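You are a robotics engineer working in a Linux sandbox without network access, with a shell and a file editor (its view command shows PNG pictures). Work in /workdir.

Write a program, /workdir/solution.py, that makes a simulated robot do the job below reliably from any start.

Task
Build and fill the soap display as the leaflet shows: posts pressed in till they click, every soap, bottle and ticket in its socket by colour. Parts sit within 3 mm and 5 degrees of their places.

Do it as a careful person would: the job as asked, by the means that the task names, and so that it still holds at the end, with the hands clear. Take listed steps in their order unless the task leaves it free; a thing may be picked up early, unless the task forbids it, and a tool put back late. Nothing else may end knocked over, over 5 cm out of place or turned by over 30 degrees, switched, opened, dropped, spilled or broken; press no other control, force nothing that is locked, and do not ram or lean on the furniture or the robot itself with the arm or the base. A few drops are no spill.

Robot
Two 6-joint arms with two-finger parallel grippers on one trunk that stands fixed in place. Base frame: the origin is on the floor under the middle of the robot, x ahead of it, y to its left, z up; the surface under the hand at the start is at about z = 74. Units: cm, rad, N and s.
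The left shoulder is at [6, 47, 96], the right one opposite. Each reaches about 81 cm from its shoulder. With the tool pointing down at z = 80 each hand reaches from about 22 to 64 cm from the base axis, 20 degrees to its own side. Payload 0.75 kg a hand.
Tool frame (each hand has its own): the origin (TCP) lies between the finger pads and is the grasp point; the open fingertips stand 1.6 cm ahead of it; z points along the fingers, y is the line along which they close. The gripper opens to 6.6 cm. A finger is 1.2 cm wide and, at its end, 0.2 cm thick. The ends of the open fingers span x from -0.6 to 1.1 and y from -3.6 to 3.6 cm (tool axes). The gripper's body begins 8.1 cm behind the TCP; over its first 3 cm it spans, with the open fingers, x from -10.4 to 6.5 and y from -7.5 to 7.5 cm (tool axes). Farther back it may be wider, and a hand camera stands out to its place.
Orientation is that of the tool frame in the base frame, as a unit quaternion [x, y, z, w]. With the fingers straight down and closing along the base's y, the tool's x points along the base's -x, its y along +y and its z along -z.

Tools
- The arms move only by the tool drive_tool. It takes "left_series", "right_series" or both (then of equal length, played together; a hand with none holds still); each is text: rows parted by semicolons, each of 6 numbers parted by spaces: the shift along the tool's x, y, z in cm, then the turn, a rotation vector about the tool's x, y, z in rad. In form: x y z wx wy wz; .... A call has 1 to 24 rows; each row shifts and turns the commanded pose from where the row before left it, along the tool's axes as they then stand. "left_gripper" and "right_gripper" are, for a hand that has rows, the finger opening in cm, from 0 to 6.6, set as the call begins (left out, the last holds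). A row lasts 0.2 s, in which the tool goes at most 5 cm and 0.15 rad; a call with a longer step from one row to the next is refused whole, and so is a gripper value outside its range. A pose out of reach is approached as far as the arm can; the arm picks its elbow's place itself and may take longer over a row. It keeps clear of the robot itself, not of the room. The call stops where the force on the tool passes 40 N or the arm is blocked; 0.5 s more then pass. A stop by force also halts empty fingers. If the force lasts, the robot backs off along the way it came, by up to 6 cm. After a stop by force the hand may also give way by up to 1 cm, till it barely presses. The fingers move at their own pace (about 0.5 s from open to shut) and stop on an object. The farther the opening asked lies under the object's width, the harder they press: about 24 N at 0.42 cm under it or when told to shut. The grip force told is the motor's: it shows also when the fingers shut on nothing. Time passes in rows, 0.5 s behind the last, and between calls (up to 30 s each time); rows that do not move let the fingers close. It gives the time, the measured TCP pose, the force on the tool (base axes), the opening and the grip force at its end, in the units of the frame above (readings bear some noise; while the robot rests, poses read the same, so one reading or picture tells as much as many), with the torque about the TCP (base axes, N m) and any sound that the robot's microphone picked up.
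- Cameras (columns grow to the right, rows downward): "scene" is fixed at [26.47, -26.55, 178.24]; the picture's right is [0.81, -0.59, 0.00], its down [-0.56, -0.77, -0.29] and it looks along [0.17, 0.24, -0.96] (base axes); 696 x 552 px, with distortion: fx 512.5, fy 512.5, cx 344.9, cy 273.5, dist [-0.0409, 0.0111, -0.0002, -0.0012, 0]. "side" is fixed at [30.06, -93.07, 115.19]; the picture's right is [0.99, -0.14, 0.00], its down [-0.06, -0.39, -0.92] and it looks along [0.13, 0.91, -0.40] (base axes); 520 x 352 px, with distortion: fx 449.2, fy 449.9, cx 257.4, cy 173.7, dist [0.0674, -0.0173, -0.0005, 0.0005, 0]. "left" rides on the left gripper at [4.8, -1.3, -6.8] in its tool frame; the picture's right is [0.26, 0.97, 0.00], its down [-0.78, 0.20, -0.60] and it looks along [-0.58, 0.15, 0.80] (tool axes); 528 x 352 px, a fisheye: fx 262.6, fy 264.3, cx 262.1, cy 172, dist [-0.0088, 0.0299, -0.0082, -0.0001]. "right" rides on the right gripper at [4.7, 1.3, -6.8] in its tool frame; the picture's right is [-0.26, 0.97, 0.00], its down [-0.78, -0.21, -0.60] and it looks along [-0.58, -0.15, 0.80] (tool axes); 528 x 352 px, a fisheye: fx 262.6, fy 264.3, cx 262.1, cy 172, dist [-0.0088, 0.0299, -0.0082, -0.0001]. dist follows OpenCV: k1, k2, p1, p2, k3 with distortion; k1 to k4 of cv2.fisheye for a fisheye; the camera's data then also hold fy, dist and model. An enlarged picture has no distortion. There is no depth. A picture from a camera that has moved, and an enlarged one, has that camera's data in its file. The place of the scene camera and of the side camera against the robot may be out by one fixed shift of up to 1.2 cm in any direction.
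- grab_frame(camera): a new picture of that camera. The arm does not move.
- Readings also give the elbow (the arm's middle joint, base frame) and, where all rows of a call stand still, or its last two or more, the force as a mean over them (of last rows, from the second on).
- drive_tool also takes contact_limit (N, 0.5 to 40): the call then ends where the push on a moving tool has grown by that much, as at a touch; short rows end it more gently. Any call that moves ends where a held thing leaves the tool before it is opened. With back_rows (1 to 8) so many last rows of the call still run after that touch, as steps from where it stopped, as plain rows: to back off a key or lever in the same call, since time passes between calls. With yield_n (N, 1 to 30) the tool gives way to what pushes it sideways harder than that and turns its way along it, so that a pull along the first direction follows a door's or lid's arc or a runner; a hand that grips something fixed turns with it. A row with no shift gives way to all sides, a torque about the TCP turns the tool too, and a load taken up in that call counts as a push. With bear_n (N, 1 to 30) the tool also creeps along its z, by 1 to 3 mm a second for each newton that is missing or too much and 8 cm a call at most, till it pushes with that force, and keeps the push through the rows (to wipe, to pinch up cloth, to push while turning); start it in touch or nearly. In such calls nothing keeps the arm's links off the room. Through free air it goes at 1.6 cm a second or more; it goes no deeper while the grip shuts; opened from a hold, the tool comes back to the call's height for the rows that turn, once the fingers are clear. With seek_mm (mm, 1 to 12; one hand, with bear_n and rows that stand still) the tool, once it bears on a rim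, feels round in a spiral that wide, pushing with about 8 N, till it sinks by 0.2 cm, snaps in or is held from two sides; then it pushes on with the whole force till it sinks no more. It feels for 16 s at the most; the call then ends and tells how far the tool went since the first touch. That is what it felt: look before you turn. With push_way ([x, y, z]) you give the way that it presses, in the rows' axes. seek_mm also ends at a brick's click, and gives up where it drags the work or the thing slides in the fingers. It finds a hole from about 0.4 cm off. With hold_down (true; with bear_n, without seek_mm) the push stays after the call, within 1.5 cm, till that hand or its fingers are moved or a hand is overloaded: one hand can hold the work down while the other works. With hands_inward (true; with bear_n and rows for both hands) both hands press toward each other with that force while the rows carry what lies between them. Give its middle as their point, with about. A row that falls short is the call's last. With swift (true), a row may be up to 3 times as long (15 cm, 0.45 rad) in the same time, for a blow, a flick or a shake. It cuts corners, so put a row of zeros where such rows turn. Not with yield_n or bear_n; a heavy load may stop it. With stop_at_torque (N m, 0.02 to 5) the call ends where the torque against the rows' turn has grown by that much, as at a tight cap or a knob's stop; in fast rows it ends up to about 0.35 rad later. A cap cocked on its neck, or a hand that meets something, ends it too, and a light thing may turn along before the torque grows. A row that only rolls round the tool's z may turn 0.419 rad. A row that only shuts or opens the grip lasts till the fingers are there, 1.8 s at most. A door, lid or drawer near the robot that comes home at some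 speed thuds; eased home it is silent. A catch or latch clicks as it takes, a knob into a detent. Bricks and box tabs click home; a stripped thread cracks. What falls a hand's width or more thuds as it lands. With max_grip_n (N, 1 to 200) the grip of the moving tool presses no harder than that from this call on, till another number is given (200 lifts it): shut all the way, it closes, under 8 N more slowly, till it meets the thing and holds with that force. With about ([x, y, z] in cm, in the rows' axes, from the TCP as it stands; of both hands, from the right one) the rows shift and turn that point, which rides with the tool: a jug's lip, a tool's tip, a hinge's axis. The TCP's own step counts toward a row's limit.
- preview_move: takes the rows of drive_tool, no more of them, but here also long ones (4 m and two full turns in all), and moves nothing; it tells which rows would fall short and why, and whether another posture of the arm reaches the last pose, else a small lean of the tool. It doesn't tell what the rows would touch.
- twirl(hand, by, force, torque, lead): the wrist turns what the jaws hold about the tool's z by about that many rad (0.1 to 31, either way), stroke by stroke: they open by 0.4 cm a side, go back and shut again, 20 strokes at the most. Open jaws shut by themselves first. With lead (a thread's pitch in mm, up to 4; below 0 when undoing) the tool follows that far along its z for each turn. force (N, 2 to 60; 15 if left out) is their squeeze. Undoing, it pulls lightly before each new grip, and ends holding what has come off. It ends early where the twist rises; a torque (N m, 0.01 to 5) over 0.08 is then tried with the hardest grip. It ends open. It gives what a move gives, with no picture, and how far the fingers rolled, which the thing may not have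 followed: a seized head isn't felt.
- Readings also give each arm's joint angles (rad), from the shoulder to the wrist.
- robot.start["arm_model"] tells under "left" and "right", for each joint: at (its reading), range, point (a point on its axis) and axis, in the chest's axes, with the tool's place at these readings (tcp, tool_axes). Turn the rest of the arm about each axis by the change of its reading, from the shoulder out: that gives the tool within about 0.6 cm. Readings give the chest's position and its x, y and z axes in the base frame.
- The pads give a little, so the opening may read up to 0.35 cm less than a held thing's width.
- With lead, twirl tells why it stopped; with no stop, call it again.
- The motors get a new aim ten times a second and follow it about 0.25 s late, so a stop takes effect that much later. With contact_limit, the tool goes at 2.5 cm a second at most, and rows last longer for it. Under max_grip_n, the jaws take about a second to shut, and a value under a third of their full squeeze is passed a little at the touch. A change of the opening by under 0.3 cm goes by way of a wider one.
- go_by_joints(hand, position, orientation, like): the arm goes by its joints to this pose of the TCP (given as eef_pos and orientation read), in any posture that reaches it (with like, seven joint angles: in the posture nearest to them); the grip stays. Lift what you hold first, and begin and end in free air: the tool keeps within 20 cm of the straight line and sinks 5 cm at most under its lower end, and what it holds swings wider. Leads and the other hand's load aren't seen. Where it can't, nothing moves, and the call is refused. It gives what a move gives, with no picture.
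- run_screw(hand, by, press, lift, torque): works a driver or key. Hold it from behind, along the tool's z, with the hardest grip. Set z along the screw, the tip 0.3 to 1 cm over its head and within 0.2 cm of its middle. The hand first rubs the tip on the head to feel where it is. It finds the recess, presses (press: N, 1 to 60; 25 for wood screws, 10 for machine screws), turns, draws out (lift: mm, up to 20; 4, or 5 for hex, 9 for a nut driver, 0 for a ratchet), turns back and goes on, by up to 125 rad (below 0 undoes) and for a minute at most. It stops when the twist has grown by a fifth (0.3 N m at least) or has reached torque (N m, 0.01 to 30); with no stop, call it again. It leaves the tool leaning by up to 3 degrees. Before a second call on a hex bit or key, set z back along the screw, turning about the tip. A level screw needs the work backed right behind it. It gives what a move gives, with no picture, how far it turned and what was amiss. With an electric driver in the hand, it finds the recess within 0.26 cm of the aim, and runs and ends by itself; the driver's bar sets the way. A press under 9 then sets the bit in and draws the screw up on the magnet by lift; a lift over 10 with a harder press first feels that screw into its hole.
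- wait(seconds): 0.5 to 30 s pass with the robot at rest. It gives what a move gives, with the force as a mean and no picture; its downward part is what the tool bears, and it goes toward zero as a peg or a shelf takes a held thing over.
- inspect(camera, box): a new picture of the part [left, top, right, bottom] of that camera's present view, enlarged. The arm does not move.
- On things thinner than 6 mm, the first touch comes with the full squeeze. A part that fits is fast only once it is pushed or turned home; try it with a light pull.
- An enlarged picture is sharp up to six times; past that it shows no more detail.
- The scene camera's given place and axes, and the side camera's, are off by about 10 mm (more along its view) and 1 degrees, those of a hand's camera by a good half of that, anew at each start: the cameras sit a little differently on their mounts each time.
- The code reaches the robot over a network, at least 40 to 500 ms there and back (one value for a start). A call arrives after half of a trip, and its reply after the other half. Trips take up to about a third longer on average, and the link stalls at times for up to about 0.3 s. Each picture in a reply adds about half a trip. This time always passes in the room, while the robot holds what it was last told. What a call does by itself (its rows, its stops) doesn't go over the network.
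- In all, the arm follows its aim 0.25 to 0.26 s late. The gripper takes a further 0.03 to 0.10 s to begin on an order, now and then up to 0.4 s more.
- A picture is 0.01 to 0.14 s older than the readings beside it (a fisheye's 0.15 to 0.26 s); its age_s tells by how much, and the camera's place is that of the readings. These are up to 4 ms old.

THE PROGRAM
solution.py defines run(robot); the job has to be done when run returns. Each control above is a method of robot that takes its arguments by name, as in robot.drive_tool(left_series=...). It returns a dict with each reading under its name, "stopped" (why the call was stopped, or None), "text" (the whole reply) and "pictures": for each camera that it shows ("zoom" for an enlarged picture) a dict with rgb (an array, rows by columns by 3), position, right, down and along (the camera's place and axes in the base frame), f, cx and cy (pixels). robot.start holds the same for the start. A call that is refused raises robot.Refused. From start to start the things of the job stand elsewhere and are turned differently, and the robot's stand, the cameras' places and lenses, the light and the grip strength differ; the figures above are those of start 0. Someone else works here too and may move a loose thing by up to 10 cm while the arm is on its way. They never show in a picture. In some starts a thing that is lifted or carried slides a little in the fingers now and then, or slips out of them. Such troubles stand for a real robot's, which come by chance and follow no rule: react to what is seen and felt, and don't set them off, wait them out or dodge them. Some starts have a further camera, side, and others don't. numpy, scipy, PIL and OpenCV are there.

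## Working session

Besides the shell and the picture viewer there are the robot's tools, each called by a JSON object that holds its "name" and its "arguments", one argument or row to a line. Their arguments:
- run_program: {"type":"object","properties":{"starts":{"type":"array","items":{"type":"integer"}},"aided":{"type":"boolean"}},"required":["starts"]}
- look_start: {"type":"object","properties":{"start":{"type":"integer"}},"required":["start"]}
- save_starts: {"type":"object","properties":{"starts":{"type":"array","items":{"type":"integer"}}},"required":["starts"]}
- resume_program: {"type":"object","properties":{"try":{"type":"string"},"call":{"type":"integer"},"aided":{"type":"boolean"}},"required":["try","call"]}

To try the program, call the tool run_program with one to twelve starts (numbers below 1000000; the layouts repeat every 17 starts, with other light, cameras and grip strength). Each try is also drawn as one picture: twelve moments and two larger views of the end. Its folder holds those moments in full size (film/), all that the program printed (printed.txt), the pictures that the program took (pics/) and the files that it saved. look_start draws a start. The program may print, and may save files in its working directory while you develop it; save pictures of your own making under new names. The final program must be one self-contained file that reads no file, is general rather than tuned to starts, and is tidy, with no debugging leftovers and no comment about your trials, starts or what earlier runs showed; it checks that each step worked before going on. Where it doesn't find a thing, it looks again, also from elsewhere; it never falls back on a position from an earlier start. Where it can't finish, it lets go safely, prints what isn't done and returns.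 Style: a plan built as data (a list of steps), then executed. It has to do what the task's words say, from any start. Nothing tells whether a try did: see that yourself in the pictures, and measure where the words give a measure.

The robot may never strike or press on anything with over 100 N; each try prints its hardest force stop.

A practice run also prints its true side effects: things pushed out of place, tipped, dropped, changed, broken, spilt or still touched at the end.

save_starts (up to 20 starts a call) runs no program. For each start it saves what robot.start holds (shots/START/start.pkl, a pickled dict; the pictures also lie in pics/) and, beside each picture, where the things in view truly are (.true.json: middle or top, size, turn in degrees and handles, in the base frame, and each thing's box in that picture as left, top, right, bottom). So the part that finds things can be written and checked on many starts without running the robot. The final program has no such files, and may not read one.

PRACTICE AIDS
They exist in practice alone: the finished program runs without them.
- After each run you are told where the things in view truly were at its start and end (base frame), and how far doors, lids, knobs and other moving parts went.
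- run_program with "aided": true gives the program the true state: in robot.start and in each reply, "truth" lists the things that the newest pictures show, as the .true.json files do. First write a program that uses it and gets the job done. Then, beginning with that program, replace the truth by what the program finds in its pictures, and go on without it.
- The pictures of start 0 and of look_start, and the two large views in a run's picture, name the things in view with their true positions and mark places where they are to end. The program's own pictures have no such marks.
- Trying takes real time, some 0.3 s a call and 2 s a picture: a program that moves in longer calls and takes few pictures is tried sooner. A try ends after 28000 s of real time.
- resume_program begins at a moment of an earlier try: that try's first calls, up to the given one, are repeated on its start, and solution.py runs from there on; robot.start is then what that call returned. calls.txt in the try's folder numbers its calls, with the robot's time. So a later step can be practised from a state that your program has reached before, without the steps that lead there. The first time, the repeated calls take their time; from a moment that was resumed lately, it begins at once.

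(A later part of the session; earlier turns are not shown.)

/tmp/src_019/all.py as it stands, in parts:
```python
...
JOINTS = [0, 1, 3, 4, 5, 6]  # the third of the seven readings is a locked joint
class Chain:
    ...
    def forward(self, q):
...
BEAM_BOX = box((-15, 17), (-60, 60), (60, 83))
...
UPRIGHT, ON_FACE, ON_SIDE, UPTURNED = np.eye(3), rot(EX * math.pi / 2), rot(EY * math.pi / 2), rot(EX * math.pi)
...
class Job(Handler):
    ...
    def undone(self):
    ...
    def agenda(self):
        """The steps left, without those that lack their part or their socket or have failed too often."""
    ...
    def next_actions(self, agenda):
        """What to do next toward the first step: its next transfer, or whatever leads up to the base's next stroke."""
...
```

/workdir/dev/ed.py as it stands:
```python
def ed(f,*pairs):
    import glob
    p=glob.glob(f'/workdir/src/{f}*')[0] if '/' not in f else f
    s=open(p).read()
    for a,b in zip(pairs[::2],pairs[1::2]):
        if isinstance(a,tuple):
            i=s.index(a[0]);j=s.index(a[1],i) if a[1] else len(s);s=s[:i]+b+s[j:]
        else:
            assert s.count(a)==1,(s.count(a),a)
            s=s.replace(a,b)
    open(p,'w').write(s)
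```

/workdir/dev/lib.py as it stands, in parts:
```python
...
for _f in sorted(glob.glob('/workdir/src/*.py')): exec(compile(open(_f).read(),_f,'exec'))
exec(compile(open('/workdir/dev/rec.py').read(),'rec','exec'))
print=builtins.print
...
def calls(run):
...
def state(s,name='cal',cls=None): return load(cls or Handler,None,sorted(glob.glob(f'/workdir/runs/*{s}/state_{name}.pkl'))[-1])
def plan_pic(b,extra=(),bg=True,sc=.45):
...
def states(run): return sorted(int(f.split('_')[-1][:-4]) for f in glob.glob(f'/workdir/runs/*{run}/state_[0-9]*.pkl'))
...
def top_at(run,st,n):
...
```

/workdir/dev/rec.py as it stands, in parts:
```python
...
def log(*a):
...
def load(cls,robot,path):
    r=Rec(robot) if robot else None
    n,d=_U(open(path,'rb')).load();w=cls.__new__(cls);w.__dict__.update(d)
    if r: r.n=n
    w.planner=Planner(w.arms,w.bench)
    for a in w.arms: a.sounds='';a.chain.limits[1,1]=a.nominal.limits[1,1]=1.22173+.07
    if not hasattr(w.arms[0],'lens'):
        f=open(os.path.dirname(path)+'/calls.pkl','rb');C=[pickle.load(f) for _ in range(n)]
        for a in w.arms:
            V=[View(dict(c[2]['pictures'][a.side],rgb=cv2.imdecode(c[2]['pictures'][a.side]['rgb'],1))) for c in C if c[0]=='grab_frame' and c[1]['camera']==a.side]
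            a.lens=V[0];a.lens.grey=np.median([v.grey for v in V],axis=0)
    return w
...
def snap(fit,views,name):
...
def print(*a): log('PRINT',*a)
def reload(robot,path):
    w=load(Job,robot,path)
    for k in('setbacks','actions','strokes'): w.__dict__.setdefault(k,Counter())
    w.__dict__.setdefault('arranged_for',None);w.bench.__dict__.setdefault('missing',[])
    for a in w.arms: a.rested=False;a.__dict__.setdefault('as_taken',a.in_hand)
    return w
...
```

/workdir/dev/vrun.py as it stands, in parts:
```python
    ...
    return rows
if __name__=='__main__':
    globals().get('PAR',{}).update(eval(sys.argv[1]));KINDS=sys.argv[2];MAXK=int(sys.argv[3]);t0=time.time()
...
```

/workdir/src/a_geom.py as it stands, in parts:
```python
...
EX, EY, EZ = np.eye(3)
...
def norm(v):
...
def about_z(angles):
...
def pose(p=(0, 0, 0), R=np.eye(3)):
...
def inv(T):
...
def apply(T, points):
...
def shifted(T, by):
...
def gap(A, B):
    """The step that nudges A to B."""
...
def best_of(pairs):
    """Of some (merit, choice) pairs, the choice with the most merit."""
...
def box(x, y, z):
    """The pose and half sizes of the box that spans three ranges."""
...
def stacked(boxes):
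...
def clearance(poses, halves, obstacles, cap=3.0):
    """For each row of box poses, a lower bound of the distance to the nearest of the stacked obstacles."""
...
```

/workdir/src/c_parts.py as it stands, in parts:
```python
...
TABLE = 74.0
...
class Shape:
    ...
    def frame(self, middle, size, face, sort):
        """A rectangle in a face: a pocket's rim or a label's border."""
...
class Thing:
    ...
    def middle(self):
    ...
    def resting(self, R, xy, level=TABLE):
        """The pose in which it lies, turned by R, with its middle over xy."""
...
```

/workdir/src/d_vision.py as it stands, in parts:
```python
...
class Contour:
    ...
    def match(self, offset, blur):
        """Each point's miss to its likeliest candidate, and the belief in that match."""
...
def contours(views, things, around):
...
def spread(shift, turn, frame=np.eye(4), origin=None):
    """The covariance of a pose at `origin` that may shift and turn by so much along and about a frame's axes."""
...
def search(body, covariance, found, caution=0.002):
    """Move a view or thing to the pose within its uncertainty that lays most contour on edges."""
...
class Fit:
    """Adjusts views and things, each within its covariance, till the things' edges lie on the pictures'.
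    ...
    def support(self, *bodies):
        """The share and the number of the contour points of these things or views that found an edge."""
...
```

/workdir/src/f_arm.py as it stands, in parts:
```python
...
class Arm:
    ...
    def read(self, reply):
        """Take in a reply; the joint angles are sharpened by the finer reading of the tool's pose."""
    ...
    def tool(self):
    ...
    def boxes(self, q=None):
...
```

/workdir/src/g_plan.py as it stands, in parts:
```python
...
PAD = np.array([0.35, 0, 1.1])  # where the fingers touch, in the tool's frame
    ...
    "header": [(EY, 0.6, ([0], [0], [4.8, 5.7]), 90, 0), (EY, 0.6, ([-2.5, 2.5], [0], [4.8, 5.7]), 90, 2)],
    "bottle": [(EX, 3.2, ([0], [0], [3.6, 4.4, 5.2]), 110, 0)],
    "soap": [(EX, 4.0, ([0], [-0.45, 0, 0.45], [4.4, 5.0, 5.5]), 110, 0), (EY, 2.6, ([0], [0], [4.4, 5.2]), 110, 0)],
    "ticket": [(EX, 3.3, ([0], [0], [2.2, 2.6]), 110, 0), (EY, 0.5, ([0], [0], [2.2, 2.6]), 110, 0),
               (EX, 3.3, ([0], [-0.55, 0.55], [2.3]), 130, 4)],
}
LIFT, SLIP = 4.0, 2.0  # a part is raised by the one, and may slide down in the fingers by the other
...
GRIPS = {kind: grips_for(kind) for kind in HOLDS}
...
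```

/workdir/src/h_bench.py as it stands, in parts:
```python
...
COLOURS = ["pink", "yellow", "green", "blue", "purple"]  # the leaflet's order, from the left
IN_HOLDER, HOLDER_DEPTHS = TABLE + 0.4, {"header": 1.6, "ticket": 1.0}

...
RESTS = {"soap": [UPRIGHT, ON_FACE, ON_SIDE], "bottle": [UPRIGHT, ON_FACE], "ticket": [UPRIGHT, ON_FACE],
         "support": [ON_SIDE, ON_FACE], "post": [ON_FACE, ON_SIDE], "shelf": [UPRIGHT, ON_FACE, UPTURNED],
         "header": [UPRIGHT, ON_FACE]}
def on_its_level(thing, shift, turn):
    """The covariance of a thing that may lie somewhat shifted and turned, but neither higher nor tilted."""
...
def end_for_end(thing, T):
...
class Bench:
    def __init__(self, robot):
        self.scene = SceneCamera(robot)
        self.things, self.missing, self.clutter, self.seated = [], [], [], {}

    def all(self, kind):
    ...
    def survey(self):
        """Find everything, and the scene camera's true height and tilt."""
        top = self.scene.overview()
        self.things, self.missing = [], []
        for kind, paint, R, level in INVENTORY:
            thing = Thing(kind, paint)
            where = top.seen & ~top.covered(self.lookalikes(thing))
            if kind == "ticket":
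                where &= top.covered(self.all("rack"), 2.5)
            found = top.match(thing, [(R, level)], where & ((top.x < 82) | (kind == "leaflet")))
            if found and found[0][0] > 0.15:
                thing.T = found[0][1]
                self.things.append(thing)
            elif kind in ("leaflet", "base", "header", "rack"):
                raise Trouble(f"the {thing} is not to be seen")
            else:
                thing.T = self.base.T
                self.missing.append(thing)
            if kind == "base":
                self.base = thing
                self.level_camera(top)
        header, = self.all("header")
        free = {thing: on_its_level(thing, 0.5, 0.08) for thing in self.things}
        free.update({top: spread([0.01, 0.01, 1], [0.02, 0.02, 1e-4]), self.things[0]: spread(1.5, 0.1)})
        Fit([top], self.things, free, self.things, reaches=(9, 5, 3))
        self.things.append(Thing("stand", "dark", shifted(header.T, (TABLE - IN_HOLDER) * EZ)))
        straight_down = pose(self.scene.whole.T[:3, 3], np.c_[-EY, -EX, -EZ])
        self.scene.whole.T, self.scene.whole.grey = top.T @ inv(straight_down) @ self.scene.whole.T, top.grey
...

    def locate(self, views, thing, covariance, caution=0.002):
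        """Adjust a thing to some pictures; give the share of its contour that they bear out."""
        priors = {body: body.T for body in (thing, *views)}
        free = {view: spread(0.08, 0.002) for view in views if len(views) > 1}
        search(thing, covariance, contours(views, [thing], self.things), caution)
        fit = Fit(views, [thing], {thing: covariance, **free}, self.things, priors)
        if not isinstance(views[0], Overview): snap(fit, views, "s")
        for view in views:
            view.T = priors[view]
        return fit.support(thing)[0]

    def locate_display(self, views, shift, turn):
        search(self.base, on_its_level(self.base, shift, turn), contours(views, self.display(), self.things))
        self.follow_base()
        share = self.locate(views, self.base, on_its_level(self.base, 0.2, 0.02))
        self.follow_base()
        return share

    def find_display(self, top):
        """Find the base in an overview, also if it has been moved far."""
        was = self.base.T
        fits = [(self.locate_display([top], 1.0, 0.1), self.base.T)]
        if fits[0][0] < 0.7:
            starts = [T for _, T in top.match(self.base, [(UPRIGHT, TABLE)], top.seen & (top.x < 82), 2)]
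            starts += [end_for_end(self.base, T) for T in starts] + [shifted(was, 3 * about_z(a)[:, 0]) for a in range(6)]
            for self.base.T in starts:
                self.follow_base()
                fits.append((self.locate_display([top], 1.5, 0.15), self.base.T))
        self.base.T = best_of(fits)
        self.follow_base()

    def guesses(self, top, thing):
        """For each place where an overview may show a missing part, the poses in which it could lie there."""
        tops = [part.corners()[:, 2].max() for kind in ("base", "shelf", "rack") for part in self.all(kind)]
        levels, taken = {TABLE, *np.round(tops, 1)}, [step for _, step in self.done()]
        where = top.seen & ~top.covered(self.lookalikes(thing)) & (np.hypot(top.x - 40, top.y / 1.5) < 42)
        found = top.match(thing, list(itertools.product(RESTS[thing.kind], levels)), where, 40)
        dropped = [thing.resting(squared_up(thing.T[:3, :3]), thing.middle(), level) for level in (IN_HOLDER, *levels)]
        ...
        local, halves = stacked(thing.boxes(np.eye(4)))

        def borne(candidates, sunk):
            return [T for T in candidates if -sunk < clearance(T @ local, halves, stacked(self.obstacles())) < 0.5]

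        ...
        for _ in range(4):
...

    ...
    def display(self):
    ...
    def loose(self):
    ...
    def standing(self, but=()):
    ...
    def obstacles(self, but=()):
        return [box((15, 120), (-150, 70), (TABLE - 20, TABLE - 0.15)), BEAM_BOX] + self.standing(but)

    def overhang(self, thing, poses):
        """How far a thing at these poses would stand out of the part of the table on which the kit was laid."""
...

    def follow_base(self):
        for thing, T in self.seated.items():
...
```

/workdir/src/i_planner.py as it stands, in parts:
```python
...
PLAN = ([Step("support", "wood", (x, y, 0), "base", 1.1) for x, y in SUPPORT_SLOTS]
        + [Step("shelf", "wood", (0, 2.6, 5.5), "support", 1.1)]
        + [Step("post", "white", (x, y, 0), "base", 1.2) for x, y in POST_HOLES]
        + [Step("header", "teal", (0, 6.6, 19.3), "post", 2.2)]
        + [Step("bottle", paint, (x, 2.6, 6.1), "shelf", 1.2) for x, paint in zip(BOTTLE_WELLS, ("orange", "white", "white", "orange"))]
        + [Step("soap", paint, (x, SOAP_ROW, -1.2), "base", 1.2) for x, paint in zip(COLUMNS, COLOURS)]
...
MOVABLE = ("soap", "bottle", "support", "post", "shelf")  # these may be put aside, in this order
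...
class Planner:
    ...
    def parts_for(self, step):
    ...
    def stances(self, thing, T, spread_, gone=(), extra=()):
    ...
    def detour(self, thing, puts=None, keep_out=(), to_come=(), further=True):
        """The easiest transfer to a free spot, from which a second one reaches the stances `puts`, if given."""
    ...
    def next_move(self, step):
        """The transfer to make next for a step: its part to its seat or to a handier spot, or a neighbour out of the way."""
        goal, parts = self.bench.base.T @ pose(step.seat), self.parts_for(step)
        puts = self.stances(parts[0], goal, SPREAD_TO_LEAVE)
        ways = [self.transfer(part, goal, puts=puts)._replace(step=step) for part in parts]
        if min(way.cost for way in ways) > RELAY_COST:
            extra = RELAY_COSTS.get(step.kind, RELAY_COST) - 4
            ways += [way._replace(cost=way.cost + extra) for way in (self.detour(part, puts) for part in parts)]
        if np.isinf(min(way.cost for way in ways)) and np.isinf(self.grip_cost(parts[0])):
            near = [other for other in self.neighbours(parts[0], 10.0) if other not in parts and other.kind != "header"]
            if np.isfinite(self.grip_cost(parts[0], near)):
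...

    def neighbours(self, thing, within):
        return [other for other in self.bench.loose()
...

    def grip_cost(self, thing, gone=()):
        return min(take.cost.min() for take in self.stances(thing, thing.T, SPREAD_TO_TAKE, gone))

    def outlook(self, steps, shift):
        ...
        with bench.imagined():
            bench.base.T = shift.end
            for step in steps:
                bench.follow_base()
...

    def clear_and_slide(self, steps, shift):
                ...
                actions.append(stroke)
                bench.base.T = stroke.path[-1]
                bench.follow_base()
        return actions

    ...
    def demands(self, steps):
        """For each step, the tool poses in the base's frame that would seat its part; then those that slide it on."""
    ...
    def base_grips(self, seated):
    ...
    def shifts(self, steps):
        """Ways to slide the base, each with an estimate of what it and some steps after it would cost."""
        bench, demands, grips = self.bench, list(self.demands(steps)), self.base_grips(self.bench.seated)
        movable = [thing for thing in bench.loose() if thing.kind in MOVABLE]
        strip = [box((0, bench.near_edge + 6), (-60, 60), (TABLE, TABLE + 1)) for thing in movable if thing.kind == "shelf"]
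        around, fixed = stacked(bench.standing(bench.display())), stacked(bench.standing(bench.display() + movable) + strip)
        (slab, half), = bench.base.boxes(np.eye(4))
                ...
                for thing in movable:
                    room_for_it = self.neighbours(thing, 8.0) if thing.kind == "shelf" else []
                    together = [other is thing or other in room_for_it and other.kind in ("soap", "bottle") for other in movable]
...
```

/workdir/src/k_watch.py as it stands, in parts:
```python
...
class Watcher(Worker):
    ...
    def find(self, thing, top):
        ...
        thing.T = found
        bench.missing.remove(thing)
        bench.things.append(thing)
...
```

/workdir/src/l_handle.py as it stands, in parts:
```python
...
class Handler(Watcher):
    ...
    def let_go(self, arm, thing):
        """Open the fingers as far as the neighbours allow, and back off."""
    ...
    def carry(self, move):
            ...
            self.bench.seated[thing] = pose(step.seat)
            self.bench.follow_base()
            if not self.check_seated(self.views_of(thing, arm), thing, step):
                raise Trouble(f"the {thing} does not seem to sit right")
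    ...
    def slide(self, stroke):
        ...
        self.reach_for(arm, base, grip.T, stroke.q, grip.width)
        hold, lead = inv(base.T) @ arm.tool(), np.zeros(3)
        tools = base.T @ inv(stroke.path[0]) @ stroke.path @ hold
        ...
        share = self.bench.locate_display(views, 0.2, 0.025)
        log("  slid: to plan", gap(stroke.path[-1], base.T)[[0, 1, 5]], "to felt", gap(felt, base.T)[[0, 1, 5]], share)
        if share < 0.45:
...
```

```bash
cd /workdir && python3 - <<'E'
exec(open('dev/ed.py').read())
ed('h_',('    def locate_display','    def guesses'),'''    def locate_display(self, views, shift, turn):
        """Adjust the base to some pictures; give the share of the whole display's contour that they bear out."""
        search(self.base, on_its_level(self.base, shift, turn), contours(views, self.display(), self.things))
        self.follow_base()
        free = {part: spread(0.1, 0.005) for part in self.seated}
        free[self.base] = on_its_level(self.base, 0.2, 0.02)
        share = self.adjust(views, self.display(), free, carriers=dict.fromkeys(self.seated, self.base))
        self.follow_base()
        return share

    def find_display(self, top):
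        """Find the display in an overview, also if it has been moved far."""
        was = self.base.T
        fits = [(0.45, was), (self.locate_display([top], 1.0, 0.1) + 0.05, self.base.T)]
        if fits[1][0] < 0.75:
            starts = [T for _, T in top.match(self.base, [(UPRIGHT, TABLE)], top.seen & (top.x < 82), 2)]
            starts += [end_for_end(self.base, T) for T in starts] + [shifted(was, 3 * about_z(a)[:, 0]) for a in range(6)]
            for self.base.T in starts:
                self.follow_base()
                fits.append((self.locate_display([top], 1.5, 0.15), self.base.T))
        self.base.T = best_of(fits)
        log("  display", np.round([f[0] for f in fits], 2), gap(was, self.base.T)[[0, 1, 5]])
        self.follow_base()

''',
('    def locate(self','    def locate_display'),'''    def adjust(self, views, things, free, priors=None, carriers=None):
        """Fit things to pictures, whose cameras may disagree a little; give the share of the contours that they bear out."""
        cameras = [view.T for view in views]
        free = {**free, **{view: spread(0.08, 0.002) for view in views if len(views) > 1}}
        fit = Fit(views, things, free, self.things, priors, carriers)
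        if not isinstance(views[0], Overview): snap(fit, views, "s")
        for view, T in zip(views, cameras):
            view.T = T
        return fit.support()[0]

    def locate(self, views, thing, covariance, caution=0.002):
        """Seek a thing near its supposed pose and adjust it; give the share of its contour that was found."""
        prior = thing.T
        search(thing, covariance, contours(views, [thing], self.things), caution)
        return self.adjust(views, [thing], {thing: covariance}, {thing: prior})

''',
'self.things, self.missing, self.clutter, self.seated = [], [], [], {}','self.things, self.clutter = [], []\n        self.seated = {}  # parts, with their poses in the base\'s frame\n        self.missing = {}  # parts, with the room that they took up when last seen',
'self.things, self.missing = [], []','self.things, self.missing = [], {}',
'''                self.missing.append(thing)
            if kind''','''                self.missing[thing] = []
            if kind''',
'''        self.missing.append(thing)

    def done''','''        self.missing[thing] = thing.boxes()

    def done''',
'clearance(T @ local, halves, stacked(self.obstacles())) < 0.5]','clearance(T @ local, halves, stacked([TABLE_BOX, *self.standing()])) < 0.5]',
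'        return [box((15, 120), (-150, 70), (TABLE - 20, TABLE - 0.15)), BEAM_BOX] + self.standing(but)','        return [TABLE_BOX, BEAM_BOX, *self.standing(but), *itertools.chain(*self.missing.values())]',
'IN_HOLDER, HOLDER_DEPTHS =','TABLE_BOX = box((15, 120), (-150, 70), (TABLE - 20, TABLE - 0.15))\nIN_HOLDER, HOLDER_DEPTHS =')
ed('k_','bench.missing.remove(thing)','del bench.missing[thing]')
ed('/workdir/dev/rec.py',"w.bench.__dict__.setdefault('missing',[])","pass","    w.planner=Planner(w.arms,w.bench)\n","    w.planner=Planner(w.arms,w.bench)\n    if not isinstance(getattr(w.bench,'missing',[]),dict): w.bench.missing={t:[] for t in getattr(w.bench,'missing',[])}\n")
E
cat > /tmp/t.py <<'E'
exec(open('/workdir/dev/lib.py').read())
for s in sys.argv[1:]:
    run='020_start'+s;n=states(run)[-1];w,top=top_at(run,n,n);print(s,end='');w.bench.find_display(top)
E
python3 /tmp/t.py 214 190 200 204 205 > /tmp/o1 & python3 /tmp/t.py 206 208 209 210 212 215; wait; cat /tmp/o1
```

```text
206  display [0.45 0.92] [-0.078  0.013  0.001]
208  display [0.45 0.9 ] [-0.027  0.    -0.002]
209  display [0.45 0.91] [-0.098  0.058  0.001]
210  display [0.45 0.89] [-0.034 -0.098  0.003]
212  display [0.45 0.94] [-0.118  0.062  0.002]
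215  display [0.45 0.91] [ 0.046 -0.031  0.002]
214  display [0.45 0.91] [-0.021 -0.07  -0.002]
190  display [0.45 0.92] [ 0.084  0.035 -0.001]
200  display [0.45 0.9 ] [0.072 0.013 0.001]
204  display [0.45 0.94] [ 0.044 -0.029  0.001]
205  display [0.45 0.93] [-0.09  -0.048 -0.001]
```

```bash
cd /workdir && dev/lr 020_start194 648 830 190 | grep -v "hover\|behind\|look\|saved\|stock: seated\|measure\|owners" | head -60
```

```text
655 sight pink soap .973 [-.023 -.08 .005]
657 shut [-.01 .22 -.04] 3.92 4.0
660 while placing: the pink soap has slipped out of the fingers
660 PRINT Taking stock as the pink soap has slipped out of the fingers.
670 stock: lost pink soap 0
679 verify wood shelf [-.05 . .03 .01 . ] .797
688 find pink soap [.92 .86 .25 .21 .28 .29 .09 .06 .1 .03 .1 .07 .05 .08 .1 .1 .1 .09 .72 .64] [41.8 13.5 77.6] [.7 -.72 ]
688 rehearsed [43.293 3.942] -108.897 [] 11.331 110.788
688 rehearsed [46.967 7.326] -100.281 ['r'] 15.912 110.815
688 rehearsed [51.001 8.042] -95.462 [blue soap 'r'] 17.426 26.254
688 rehearsed [45.574 4.958] -119.176 ['l'] 17.968 23.406
688 === slide left arm [-11.2 -6.2 -.3] [2.281 1.016 -.179]
695 sight wood base .841 [.009 .067 .003]
697 shut [.08 -.03 .08] 3.92 3.92
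705 slid: to plan [-.708 -1.108 .03] to felt [.736 -.099 .072] .859
705 rehearsed [44.866 3.85] -117.458 [] 12.646 111.549
705 rehearsed [47.361 3.768] -107.284 ['r'] 15.937 19.911
705 === slide right arm [13.9 -2.9 -.3] [2.495 -.081 .178]
714 sight wood base .956 [-.076 .017 .001]
716 shut [.02 .05 -.1] 1.22 1.22
724 slid: to plan [-.424 .147 -.015] to felt [-.419 .069 -.012] .871
724 rehearsed [46.937 3.915] -108.164 [] 11.691 16.292
724 === carry pink soap None left arm 5.776 pad [. .4 4.4] dir [0 -.9 .3]
729 sight pink soap .026 [-.098 .104 -.042]
729 PRINT Taking stock as the pink soap is no longer where it was.
741 stock: lost pink soap 0
751 verify wood shelf [-.03 -.05 .05 0 0 ] .785
757 verify white bottle [-.04 .03 -.11 0 0 ] .826
763 verify white bottle [-.08 -.08 -.09 0 . ] .854
770 find pink soap [.92 .89 .16 .14 .3 .27 .04 -.02 .04 -.01 .03 .02 .07 .03 .07 -.02 .07 .07 .08 .07 .1 .04 .71 .61] [45.4 13.4 77.6] [.7 -.72 .01]
770 === carry yellow soap (-5.6 -2.9 -1.2 left arm .777 pad [. .4 5.5] dir [. .9 -.5]
779 sight yellow soap .972 [.088 .062 -.029]
781 shut [.02 -.01 -.11] 3.92 4.0
784 refused swing [.217 -.121 2.133 -1.818 -.332 1.811] [.987 .349 2.046 -1.833 .617 2.287] it found no way there; nothing moved
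790 gauge .967 pad [.02 .4 5.96] turn [-.01 -.02 ] off [.02 .55 3.86 .04 . 0] 3.92
797 sink .30 -.11 3.73 -0| .25 -.05 3.71 7| 
802 gauge .961 pad [.02 .41 5.82] turn [-.01 0 ] off [-.1 .23 4.63 -.04 .02 ] 3.92
809 sink .58 -.19 3.76 1| .54 -.12 3.75 9| 
814 gauge .951 pad [.02 .44 5.73] turn [-.01 .05 .01] off [-.17 .21 4.57 -.1 .03 0] 3.92
821 sink .65 -.09 3.81 -1| .60 -.03 3.81 7| 
826 gauge .962 pad [.03 .45 5.68] turn [0 .03 ] off [-.27 .26 4.45 -.09 .02 .01] 3.94
```

```bash
cd /workdir && R=runs/020_start194/fit; ls $R | grep -E "^0(688|770|790|802)_" | tr '\n' ' '; python3 mont.py v/a.png 3 0.8 $R/0688_s_0.jpg $R/0688_s_1.jpg $R/0770_s_0.jpg $R/0770_s_1.jpg $R/0802_m_0.jpg $R/0802_m_1.jpg; dev/lr 020_start194 1290 1420 150 | grep -v "hover\|behind\|look\|saved\|stock: seated\|measure\|owners\|verify\|shut" | head -40
```

```text
0688_s_0.jpg 0688_s_1.jpg 0688_s_2.jpg 0770_s_0.jpg 0770_s_1.jpg 0770_s_2.jpg 0790_m_0.jpg 0790_m_1.jpg 0790_s_0.jpg 0790_s_1.jpg 0802_m_0.jpg 0802_m_1.jpg 0802_s_0.jpg 0802_s_1.jpg 1297 sight purple soap .987 [.131 .056 -.01]
1302 refused swing [.468 .139 1.87 .63 1.6 -2.489] [1.202 .604 1.244 -.649 .944 1.199] it found no way there; nothing moved
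1310 gauge .963 pad [.01 -.59 5.66] turn [0 .01 0] off [-.21 -.32 3.52 -.02 0 0] 3.92
1317 sink .03 -.10 .96 4| .11 -.13 .87 5| .05 -.04 .10 5| 
1321 gauge .95 pad [. -.6 5.67] turn [.01 .01 .01] off [-.03 -.03 .06 -.02 .01 0] 3.92
1326 rehearsed [47.003 3.93] -108.048 [] 8.209 105.795
1326 rehearsed [49.452 4.416] -118.864 ['l'] 15.549 23.352
1326 rehearsed [50.224 .119] -120.648 ['l'] 17.059 19.872
1326 === slide left arm [-11.2 -6.2 -.3] [3.221 -3.811 -.22]
1333 sight wood base .884 [.035 -.038 -.004]
1344 slid: to plan [.591 1.12 -.025] to felt [-.329 .313 -.03] .751
1344 rehearsed [50.816 1.239] -122.081 [] 13.268 15.879
1344 === carry pink soap None left arm 6.031 pad [. .4 4.4] dir [0 -.9 .3]
1350 sight pink soap .037 [.027 -.025 .002]
1350 PRINT Taking stock as the pink soap is no longer where it was.
1359 stock: lost pink soap 0
1406 find pink soap [.95 .89 .2 .16 .29 .28 .04 .03 .05 .03 .11 .13 .09 .06 .72 .62] [52.1 9.5 77.7] [.61 -.8 .01]
1406 rehearsed [50.852 1.187] -122.108 [] 19.937 109.148
1406 stuck pink soap 0
1406 stuck pink soap 0
1406 stuck pink soap 0
1406 stuck pink soap 0
1406 stuck pink soap 0
1406 stuck pink soap 0
1406 stuck pink soap 0
1406 stuck pink soap 0
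1406 PRINT Taking stock as there is no way to bring the pink soap to its seat.
```

View /workdir/v/a.png

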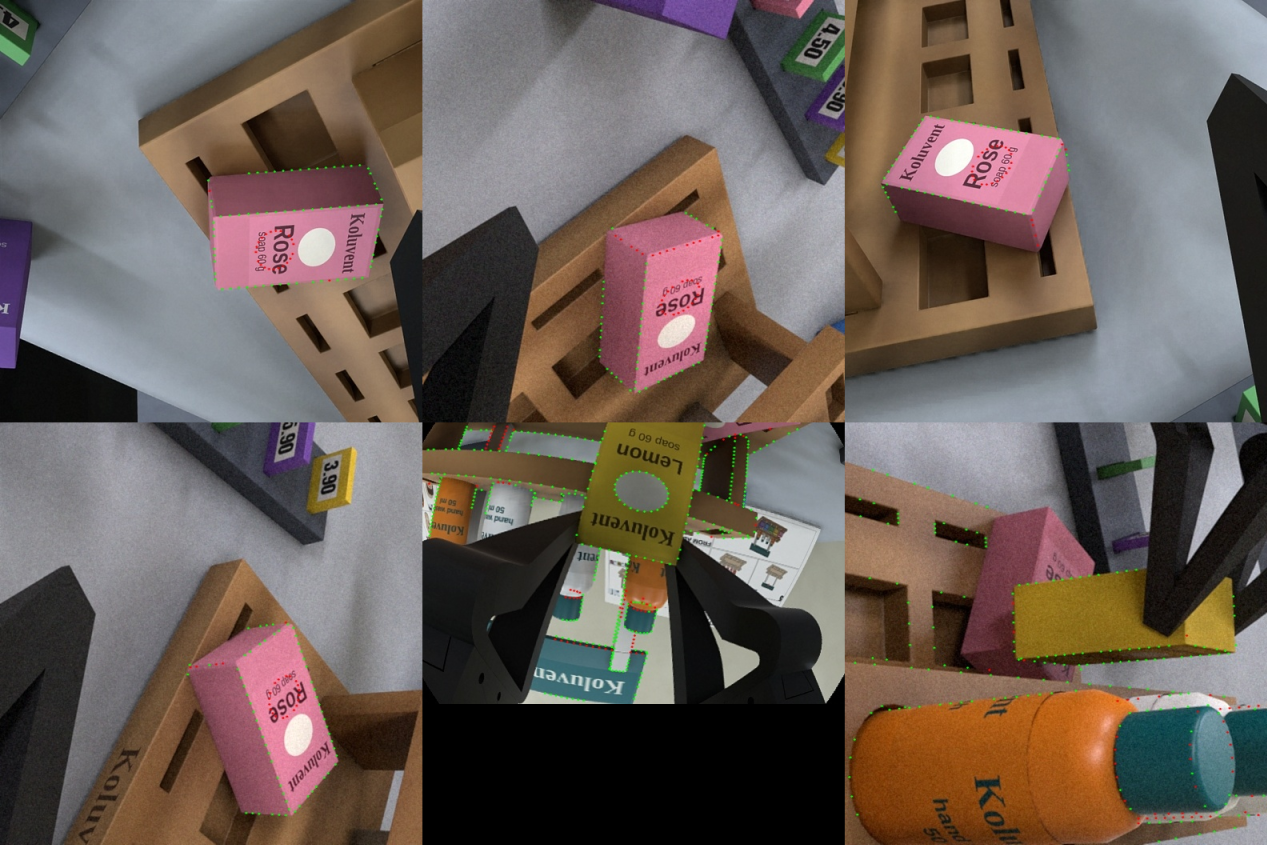

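```bash
cd /workdir && cat > /tmp/t.py <<'E'
exec(open('/workdir/dev/lib.py').read())
import re
for run in sorted(glob.glob('runs/020_*')):
    w=state(run[5:],'cal');f=open(run+'/calls.pkl','rb');prev={};P=[];i=0;S=[]
    while True:
        try: name,k,r=pickle.load(f)
        except Exception: break
        i+=1
        for a in w.arms:
            h=a.side
            if h+'_joint angles' not in r: continue
            q=np.array(r[h+'_joint angles'])[JOINTS]
            if h in prev and prev[h][1]>8 and norm(q-prev[h][0])>.25:
                p=a.chain.forward(np.linspace(prev[h][0],q,20))[:,:3,3];P+=[(*x,(r['time']-prev[h][2])/20 if 0 else np.abs(q-prev[h][0]).max()/20) for x in p]
            if h in prev and prev[h][1]>8 and prev[h][3]>.25>r[h+'_gripper_width']: S.append((i-1,name,round(r['time']-tg,1)))
            if h in prev and prev[h][1]<8<r[h+'_grip_force']: tg=r['time']
            prev[h]=q,r[h+'_grip_force'],r['time'],r[h+'_gripper_width']
    P=np.array(P);b=w.bench;o=np.maximum(b.near_edge-P[:,0],P[:,1]-b.left_edge);W=P[:,3]/P[:,3].sum()
    print(run[-3:],'edges %.0f %.0f'%(b.near_edge,b.left_edge),'over %.2f near %.2f'%(W[o>0].sum(),W[o>-5].sum()),'max %.0f'%o.max(),'z',np.percentile(P[:,2]-74,[25,50,75,95]).round(),S)
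E
python3 /tmp/t.py
```

```text
190 edges 27 37 over 0.06 near 0.17 max 10 z [13. 18. 22. 33.] []
194 edges 26 50 over 0.04 near 0.16 max 28 z [11. 17. 24. 39.] [(660, 'go_by_joints', 4.6)]
200 edges 31 43 over 0.10 near 0.23 max 8 z [11. 16. 21. 32.] []
204 edges 28 35 over 0.06 near 0.21 max 6 z [13. 17. 22. 36.] [(295, 'drive_tool', 1.5)]
205 edges 30 36 over 0.10 near 0.22 max 18 z [13. 17. 23. 38.] []
206 edges 26 45 over 0.06 near 0.26 max 7 z [14. 19. 27. 38.] []
208 edges 24 38 over 0.04 near 0.12 max 12 z [13. 18. 24. 36.] []
209 edges 28 39 over 0.06 near 0.16 max 5 z [13. 17. 23. 36.] []
210 edges 27 37 over 0.03 near 0.17 max 5 z [14. 18. 22. 33.] []
212 edges 26 39 over 0.04 near 0.19 max 5 z [13. 18. 22. 34.] []
214 edges 28 40 over 0.00 near 0.11 max 1 z [12. 17. 21. 30.] [(160, 'drive_tool', 2.2)]
215 edges 30 39 over 0.07 near 0.27 max 6 z [12. 16. 21. 29.] []
```

```bash
cd /workdir && python3 - <<'E'
exec(open('dev/ed.py').read())
ed('h_',('    def follow_base',None),'''    def aboard(self):
        """The seated parts and those that have fallen on the display, with their poses in the base's frame."""
        back, half = inv(self.base.T), self.base.shape.blocks[0][1]
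        return {**self.seated, **{thing: back @ thing.T for thing in self.loose()
                                  if np.all(np.abs(apply(back, thing.middle())[:2]) < half[:2])}}

    def follow_base(self, aboard=None):
        for thing, T in (aboard or self.seated).items():
            thing.T = self.base.T @ T

    def move_base(self, T):
        aboard, self.base.T = self.aboard(), T
        self.follow_base(aboard)
''')
ed('i_','''        goal, parts = self.bench.base.T @ pose(step.seat), self.parts_for(step)
''','''        goal, parts = self.bench.base.T @ pose(step.seat), self.parts_for(step)
        for other in self.neighbours(parts[0].boxes(goal) + parts[0].boxes(shifted(goal, LIFT * EZ)), 0.4):
            if other not in self.parts_for(step):
                return self.detour(other)
            parts = [other]
''',
'self.neighbours(parts[0], 10.0)','self.neighbours(parts[0].boxes(), 10.0)',
('    def neighbours','    def grip_cost'),'''    def neighbours(self, boxes, within):
        return [thing for thing in self.bench.loose() if clearance(*stacked(thing.boxes()), stacked(boxes), within) < within]

''',
'self.neighbours(thing, 8.0)','self.neighbours(thing.boxes(), 8.0)',
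'            bench.base.T = shift.end\n','            bench.move_base(shift.end)\n',
'''                bench.base.T = stroke.path[-1]
                bench.follow_base()
''','''                bench.move_base(stroke.path[-1])
''',
'''        bench, demands, grips = self.bench, list(self.demands(steps)), self.base_grips(self.bench.seated)
        movable = [thing for thing in bench.loose() if thing.kind in MOVABLE]
''','''        bench, demands, grips = self.bench, list(self.demands(steps)), self.base_grips(self.bench.aboard())
        sliding = [bench.base, *bench.aboard()]
        movable = [thing for thing in bench.loose() if thing.kind in MOVABLE and thing not in sliding]
''',
'stacked(bench.standing(bench.display())), stacked(bench.standing(bench.display() + movable) + strip)','stacked(bench.standing(sliding)), stacked(bench.standing(sliding + movable) + strip)')
ed('l_','''        hold, lead = inv(base.T) @ arm.tool(), np.zeros(3)''','''        hold, lead, aboard = inv(base.T) @ arm.tool(), np.zeros(3), self.bench.aboard()''',
'''            self.bench.follow_base()
            self.let_go(arm, base)''','''            self.bench.follow_base(aboard)
            self.let_go(arm, base)''',
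'''        log("  slid: to plan"''','''        self.bench.follow_base(aboard)
        log("  slid: to plan"''')
ed('g_','''    "bottle": [(EX, 3.2, ([0], [0], [3.6, 4.4, 5.2]), 110, 0)],
    "soap": [(EX, 4.0, ([0], [-0.45, 0, 0.45], [4.4, 5.0, 5.5]), 110, 0), (EY, 2.6, ([0], [0], [4.4, 5.2]), 110, 0)],
''','''    "bottle": [(EX, 3.2, ([0], [0], [3.6, 4.4, 5.2]), 110, 0), (EX, 3.2, ([0], [0], [2.8]), 160, 4)],
    "soap": [(EX, 4.0, ([0], [-0.45, 0, 0.45], [4.4, 5.0, 5.5]), 110, 0), (EY, 2.6, ([0], [0], [4.4, 5.2]), 110, 0),
             (EX, 4.0, ([0], [-0.3, 0.3], [2.8]), 180, 4), (EY, 2.6, ([-0.6, 0.6], [0], [2.8]), 180, 4)],
''','(EX, 3.3, ([0], [-0.55, 0.55], [2.3]), 130, 4)]','(EX, 3.3, ([0], [-0.55, 0.55], [2.3]), 140, 4), (EZ, 3.4, ([0], [-0.55, 0.55], [1.7]), 140, 4)]')
E
cat dev/lying.py; sed -n 1,40p src/b_kin.py | grep -n "BOX\|finger" ; grep -n -A14 "^def finger_boxes" src/b_kin.py
```

```text
# planner: can lying parts be recovered?
import os;os.environ['OMP_NUM_THREADS']=os.environ['OPENBLAS_NUM_THREADS']='1'
exec(open('/workdir/dev/lib.py').read())
from multiprocessing import Pool
def log(*a):pass
def one(a):
    run,kind=a;rng=np.random.default_rng(int(run[-3:]));out=[]
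    i=[s.kind for s in PLAN].index(kind)
    for n in states(run):
        w=state(run,n,Job)
        if len(w.bench.seated)>=i+(kind in('post','support','soap','bottle')): break
    b,p=w.bench,w.planner;step=[s for s in w.undone() if s.kind==kind][0];t,*others=p.parts_for(step)
    for o in others: b.things.remove(o)
    local,halves=stacked(t.boxes(np.eye(4)))
    while len(out)<6:
        rest=rng.integers(len(RESTS[kind]));R=about_z(rng.uniform(0,7))@RESTS[kind][rest]
        if R[2,2]>.9: continue
        f=rng.uniform(0,.8);xy=t.middle()*(1-f)+f*apply(b.base.T,step.seat)+rng.normal(size=3)*3
        T=t.resting(R,xy)
        if clearance(T@local,halves,stacked(b.standing([t])))<0:
            T=t.resting(R,xy,TABLE+1.4)
            if not -.1<clearance(T@local,halves,stacked(b.standing([t])))<.1: continue
        with b.imagined():
            t.T=T;s='(%.0f,%.0f,%.0f r%d)'%(*t.middle(),rest)
            for _ in range(4):
                m=p.next_move(step);s+=' %s%.0f'%('' if m.thing is t else m.thing.kind[:2],m.cost)
                if m.step or np.isinf(m.cost): break
                m.thing.T=m.goal
            if np.isinf(m.cost): s+=' g%.0f'%p.grip_cost(t)
        out.append(s)
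    return a,out
with Pool(2) as P:
    for a,o in P.imap(one,[('017_start%d'%r,k) for k in sys.argv[1:] for r in (170,172,175,176,180)]): print(a[0][-3:],a[1],*o,sep=' | ',flush=True)
93:def finger_boxes(opening):
94-    """The fingers as flights of steps: x range, inner and outer face, z range."""
95-    steps = (((-0.3, 1.0), 0.0, 0.4, (1.1, 1.6)), ((-0.6, 1.2), 0.0, 0.65, (0.4, 1.1)), ((-1.0, 1.4), 0.0, 1.05, (-0.6, 0.4)),
96-             ((-1.4, 1.6), 0.1, 1.6, (-1.5, -0.6)), ((-2.3, 2.0), 0.2, 2.5, (-3.2, -1.5)), ((-3.3, 2.5), 0.3, 2.8, (-8.1, -3.2)))
97-    return [box(x, (side * (opening / 2 + inner), side * (opening / 2 + outer)), z)
98-            for x, inner, outer, z in steps for side in (-1, 1)]
99-
100-
101-def finger_hulls(opening):
102-    """The fingers more coarsely."""
103-    steps = (((-3.3, 2.5), 2.8, (-8.1, -1.5)), ((-1.4, 1.6), 1.6, (-1.5, 1.6)))
104-    return [box(x, (side * opening / 2, side * (opening / 2 + outer)), z) for x, outer, z in steps for side in (-1, 1)]
105-
106-
107-PALM_BOXES = [box((-4.4, 2.8), (-7.7, 7.7), (-11.6, -7.9)), box((-3.6, 3.3), (-3.1, 3.1), (-23.0, -11.6)),
```

```bash
cd /workdir && cat > dev/lying.py <<'E'
# planner: can lying parts be recovered?  python3 dev/lying.py count kinds...
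import os;os.environ['OMP_NUM_THREADS']=os.environ['OPENBLAS_NUM_THREADS']='1'
exec(open('/workdir/dev/lib.py').read())
from multiprocessing import Pool
def log(*a):pass
def case(run,kind,k):
    rng=np.random.default_rng([int(run[-3:]),k]);i=[s.kind for s in PLAN].index(kind)+rng.integers(sum(s.kind==kind for s in PLAN))
    for n in states(run)[::-1]:
        w=state(run,n,Job)
        if len(w.bench.seated)<=i: break
    b,p=w.bench,w.planner;step=w.undone()[0];t=p.next_move(step).thing
    local,halves=stacked(t.boxes(np.eye(4)))
    while 1:
        rest=rng.integers(len(RESTS[kind]));R=about_z(rng.uniform(0,7))@RESTS[kind][rest]
        if R[2,2]>.9: continue
        f=rng.uniform(0,1)**1.5;xy=t.middle()*(1-f)+f*apply(b.base.T,step.seat)+rng.normal(size=3)*3
        for lev in (0,1.4,2.2):
            T=t.resting(R,xy,TABLE+lev)
            if lev and clearance(pose([*xy[:2],TABLE+lev])[None],np.ones(3)*.01,stacked(b.standing([t])))>.05: continue
            if clearance(T@local,halves,stacked(b.standing([t])))>-.1 and b.overhang(t,T)<1: t.T=T;return w,t,step,rest
def one(a):
    w,t,step,rest=case(*a);b=w.bench;s='%d(%.0f,%.0f,%.0f r%d)'%(a[2],*t.middle()-TABLE*EZ,rest);t0=time.time()
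    try:
        for _ in range(9):
            if t in b.seated: break
            for m in w.next_actions(w.agenda()):
                if isinstance(m,Stroke): b.move_base(m.path[-1]);s+=' >';continue
                s+=' %s%.0f'%('' if m.thing is t else m.thing.kind[:2],m.cost);m.thing.T=m.goal
                if m.step: b.seated[m.thing]=pose(m.step.seat)
        else: s+=' LOOP'
    except Trouble: s+=' FAIL g%.0f'%w.planner.grip_cost(t)
    return s+(' %.0fs'%(time.time()-t0) if time.time()-t0>20 else '')
if __name__=='__main__':
  with Pool(2) as P:
    for k in sys.argv[2:]:
        for r in (190,200,205,208,215): print(r,k,*P.map(one,[('020_start%d'%r,k,j) for j in range(int(sys.argv[1]))],1),sep=' | ',flush=True)
E
time timeout 560 python3 dev/lying.py 6 soap ticket bottle
```

```text
190 | soap | 0(45,-1,4 r1) 14 3 | 1(35,1,2 r2) 13 7 2 | 2(37,4,1 r1) 6 2 | 3(46,9,4 r2) so0 7 3 | 4(54,13,1 r1) so3 9 2 | 5(35,33,2 r2) 6 2
200 | soap | 0(59,38,1 r1) 5 | 1(53,31,1 r1) 6 2 | 2(62,31,1 r1) 9 2 | 3(61,22,1 r1) so2 5 | 4(42,31,2 r2) 6 2 | 5(38,13,4 r2) FAIL ginf
205 | soap | 0(66,20,2 r2) FAIL g2 | 1(34,10,1 r1) 5 | 2(34,10,2 r2) 7 2 | 3(45,20,2 r2) 7 2 | 4(51,22,2 r2) 9 2 | 5(43,19,1 r1) 10 0
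208 | soap | 0(30,-4,2 r2) 7 2 | 1(44,29,2 r2) 6 2 | 2(58,17,1 r1) 7 2 | 3(45,25,2 r2) 6 2 | 4(28,9,2 r2) 12 4 0 | 5(35,12,2 r2) FAIL g1
215 | soap | 0(39,-11,4 r2) FAIL ginf | 1(45,32,1 r1) 3 | 2(49,27,1 r1) 2 | 3(48,28,2 r2) so1 > > > > > > > > LOOP 188s | 4(56,15,1 r1) > 11 2 | 5(36,8,1 r1) 4
190 | ticket | 0(42,0,2 r1) FAIL ginf | 1(44,12,0 r1) FAIL ginf | 2(47,15,2 r1) 23 8 | 3(43,11,0 r1) FAIL ginf | 4(47,12,2 r1) 25 10 | 5(45,12,0 r1) FAIL ginf
200 | ticket | 0(46,13,2 r1) 26 9 | 1(37,17,0 r1) 23 8 | 2(44,16,0 r1) 24 8 | 3(54,19,0 r1) 25 9 | 4(40,18,0 r1) 24 8 | 5(42,22,2 r1) 23 8
205 | ticket | 0(48,11,2 r1) 25 9 | 1(65,16,0 r1) 9 | 2(60,7,0 r1) FAIL ginf | 3(34,9,0 r1) 10 | 4(48,12,2 r1) 22 6 | 5(43,13,2 r1) 23 8
208 | ticket | 0(41,18,2 r1) 26 10 | 1(43,4,2 r1) FAIL ginf | 2(25,19,0 r1) 22 7 | 3(49,18,2 r1) 23 7 | 4(37,11,0 r1) 24 9 | 5(42,14,2 r1) 24 9
215 | ticket | 0(44,21,2 r1) 30 18 1 | 1(37,6,0 r1) 32 18 1 | 2(50,17,2 r1) 25 8 | 3(51,20,2 r1) 23 7 | 4(44,24,0 r1) FAIL ginf | 5(40,18,2 r1) 23 7
190 | bottle | 0(49,-6,4 r1) bo1 FAIL ginf 50s | 1(45,-7,4 r1) FAIL ginf 49s | 2(32,25,2 r1) 1 | 3(53,20,2 r1) bo1 2 | 4(45,26,2 r1) bo1 bo1 bo2 1 | 5(54,26,2 r1) bo1 1
200 | bottle | 0(61,38,2 r1) bo0 bo0 bo0 2 | 1(37,11,4 r1) 7 0 | 2(46,41,2 r1) bo0 0 | 3(55,12,4 r1) bo0 bo0 bo0 1 | 4(37,13,4 r1) 0 | 5(35,8,4 r1) 0
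205 | bottle | 0(49,5,4 r1) 4 | 1(43,21,2 r1) bo1 5 0 | 2(43,-2,4 r1) bo1 FAIL ginf 52s | 3(40,-3,4 r1) FAIL ginf 51s | 4(40,3,4 r1) 6 0 | 5(49,2,4 r1) bo1 bo1 bo1 7 0
208 | bottle | 0(57,21,2 r1) 1 | 1(37,29,2 r1) 0 | 2(50,0,4 r1) FAIL ginf 48s | 3(45,10,4 r1) bo0 6 | 4(47,24,2 r1) bo2 bo0 bo2 4 | 5(48,6,4 r1) 1
215 | bottle | 0(42,-5,4 r1) 1 | 1(48,-7,4 r1) FAIL ginf 49s | 2(47,8,4 r1) bo0 bo1 bo2 3 | 3(38,25,2 r1) bo1 4 | 4(61,30,2 r1) 6 | 5(57,29,2 r1) so1 3
real	7m32.488s
user	9m49.139s
sys	0m5.178s
```

```bash
cd /workdir && cat > /tmp/t.py <<'E'
__name__='x';exec(open('/workdir/dev/lying.py').read())
ims=[]
for a in [('020_start205','soap',0),('020_start208','soap',5),('020_start215','soap',3),('020_start190','ticket',1),('020_start205','ticket',2),('020_start215','ticket',4)]:
    w,t,step,rest=case(*a);p=w.planner;g=GRIPS[t.kind]
    print(a,t,t.T[:3,2].round(1))
    for arm,s in zip(w.arms,p.stances(t,t.T,1.5)):
        ok=np.isfinite(s.cost);print('  ',arm,[(apply(T,PAD)[2].round(1).item(),int(np.degrees(np.arccos(-T[2,2].clip(-1,1))))) for T in g.T[ok]][:40:2])
    b=w.bench;b.top=state(a[0],'cal').bench.top;ims.append(plan_pic(b,[(t.boxes(),(255,0,0))],bg=False,sc=.55)[40:380,:420])
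cv2.imwrite('v/a.png',np.vstack([np.hstack(ims[:3]),np.hstack(ims[3:])]))
E
python3 /tmp/t.py
```

```text
('020_start205', 'soap', 0) green soap [ 1.  -0.3  0. ]
   left arm [(4.4, 110), (2.8, 110), (2.8, 119), (2.8, 110), (2.8, 110)]
   right arm []
('020_start208', 'soap', 5) pink soap [-1.  -0.1  0. ]
   left arm [(2.8, 90), (2.8, 70), (2.8, 80)]
   right arm []
('020_start215', 'soap', 3) yellow soap [-0.9 -0.4  0. ]
   left arm []
   right arm []
('020_start190', 'ticket', 1) purple ticket [ 0.5 -0.9  0. ]
   left arm []
   right arm []
('020_start205', 'ticket', 2) yellow ticket [-0.9  0.4  0. ]
   left arm []
   right arm []
('020_start215', 'ticket', 4) green ticket [-0.8 -0.6  0. ]
   left arm []
   right arm []
```

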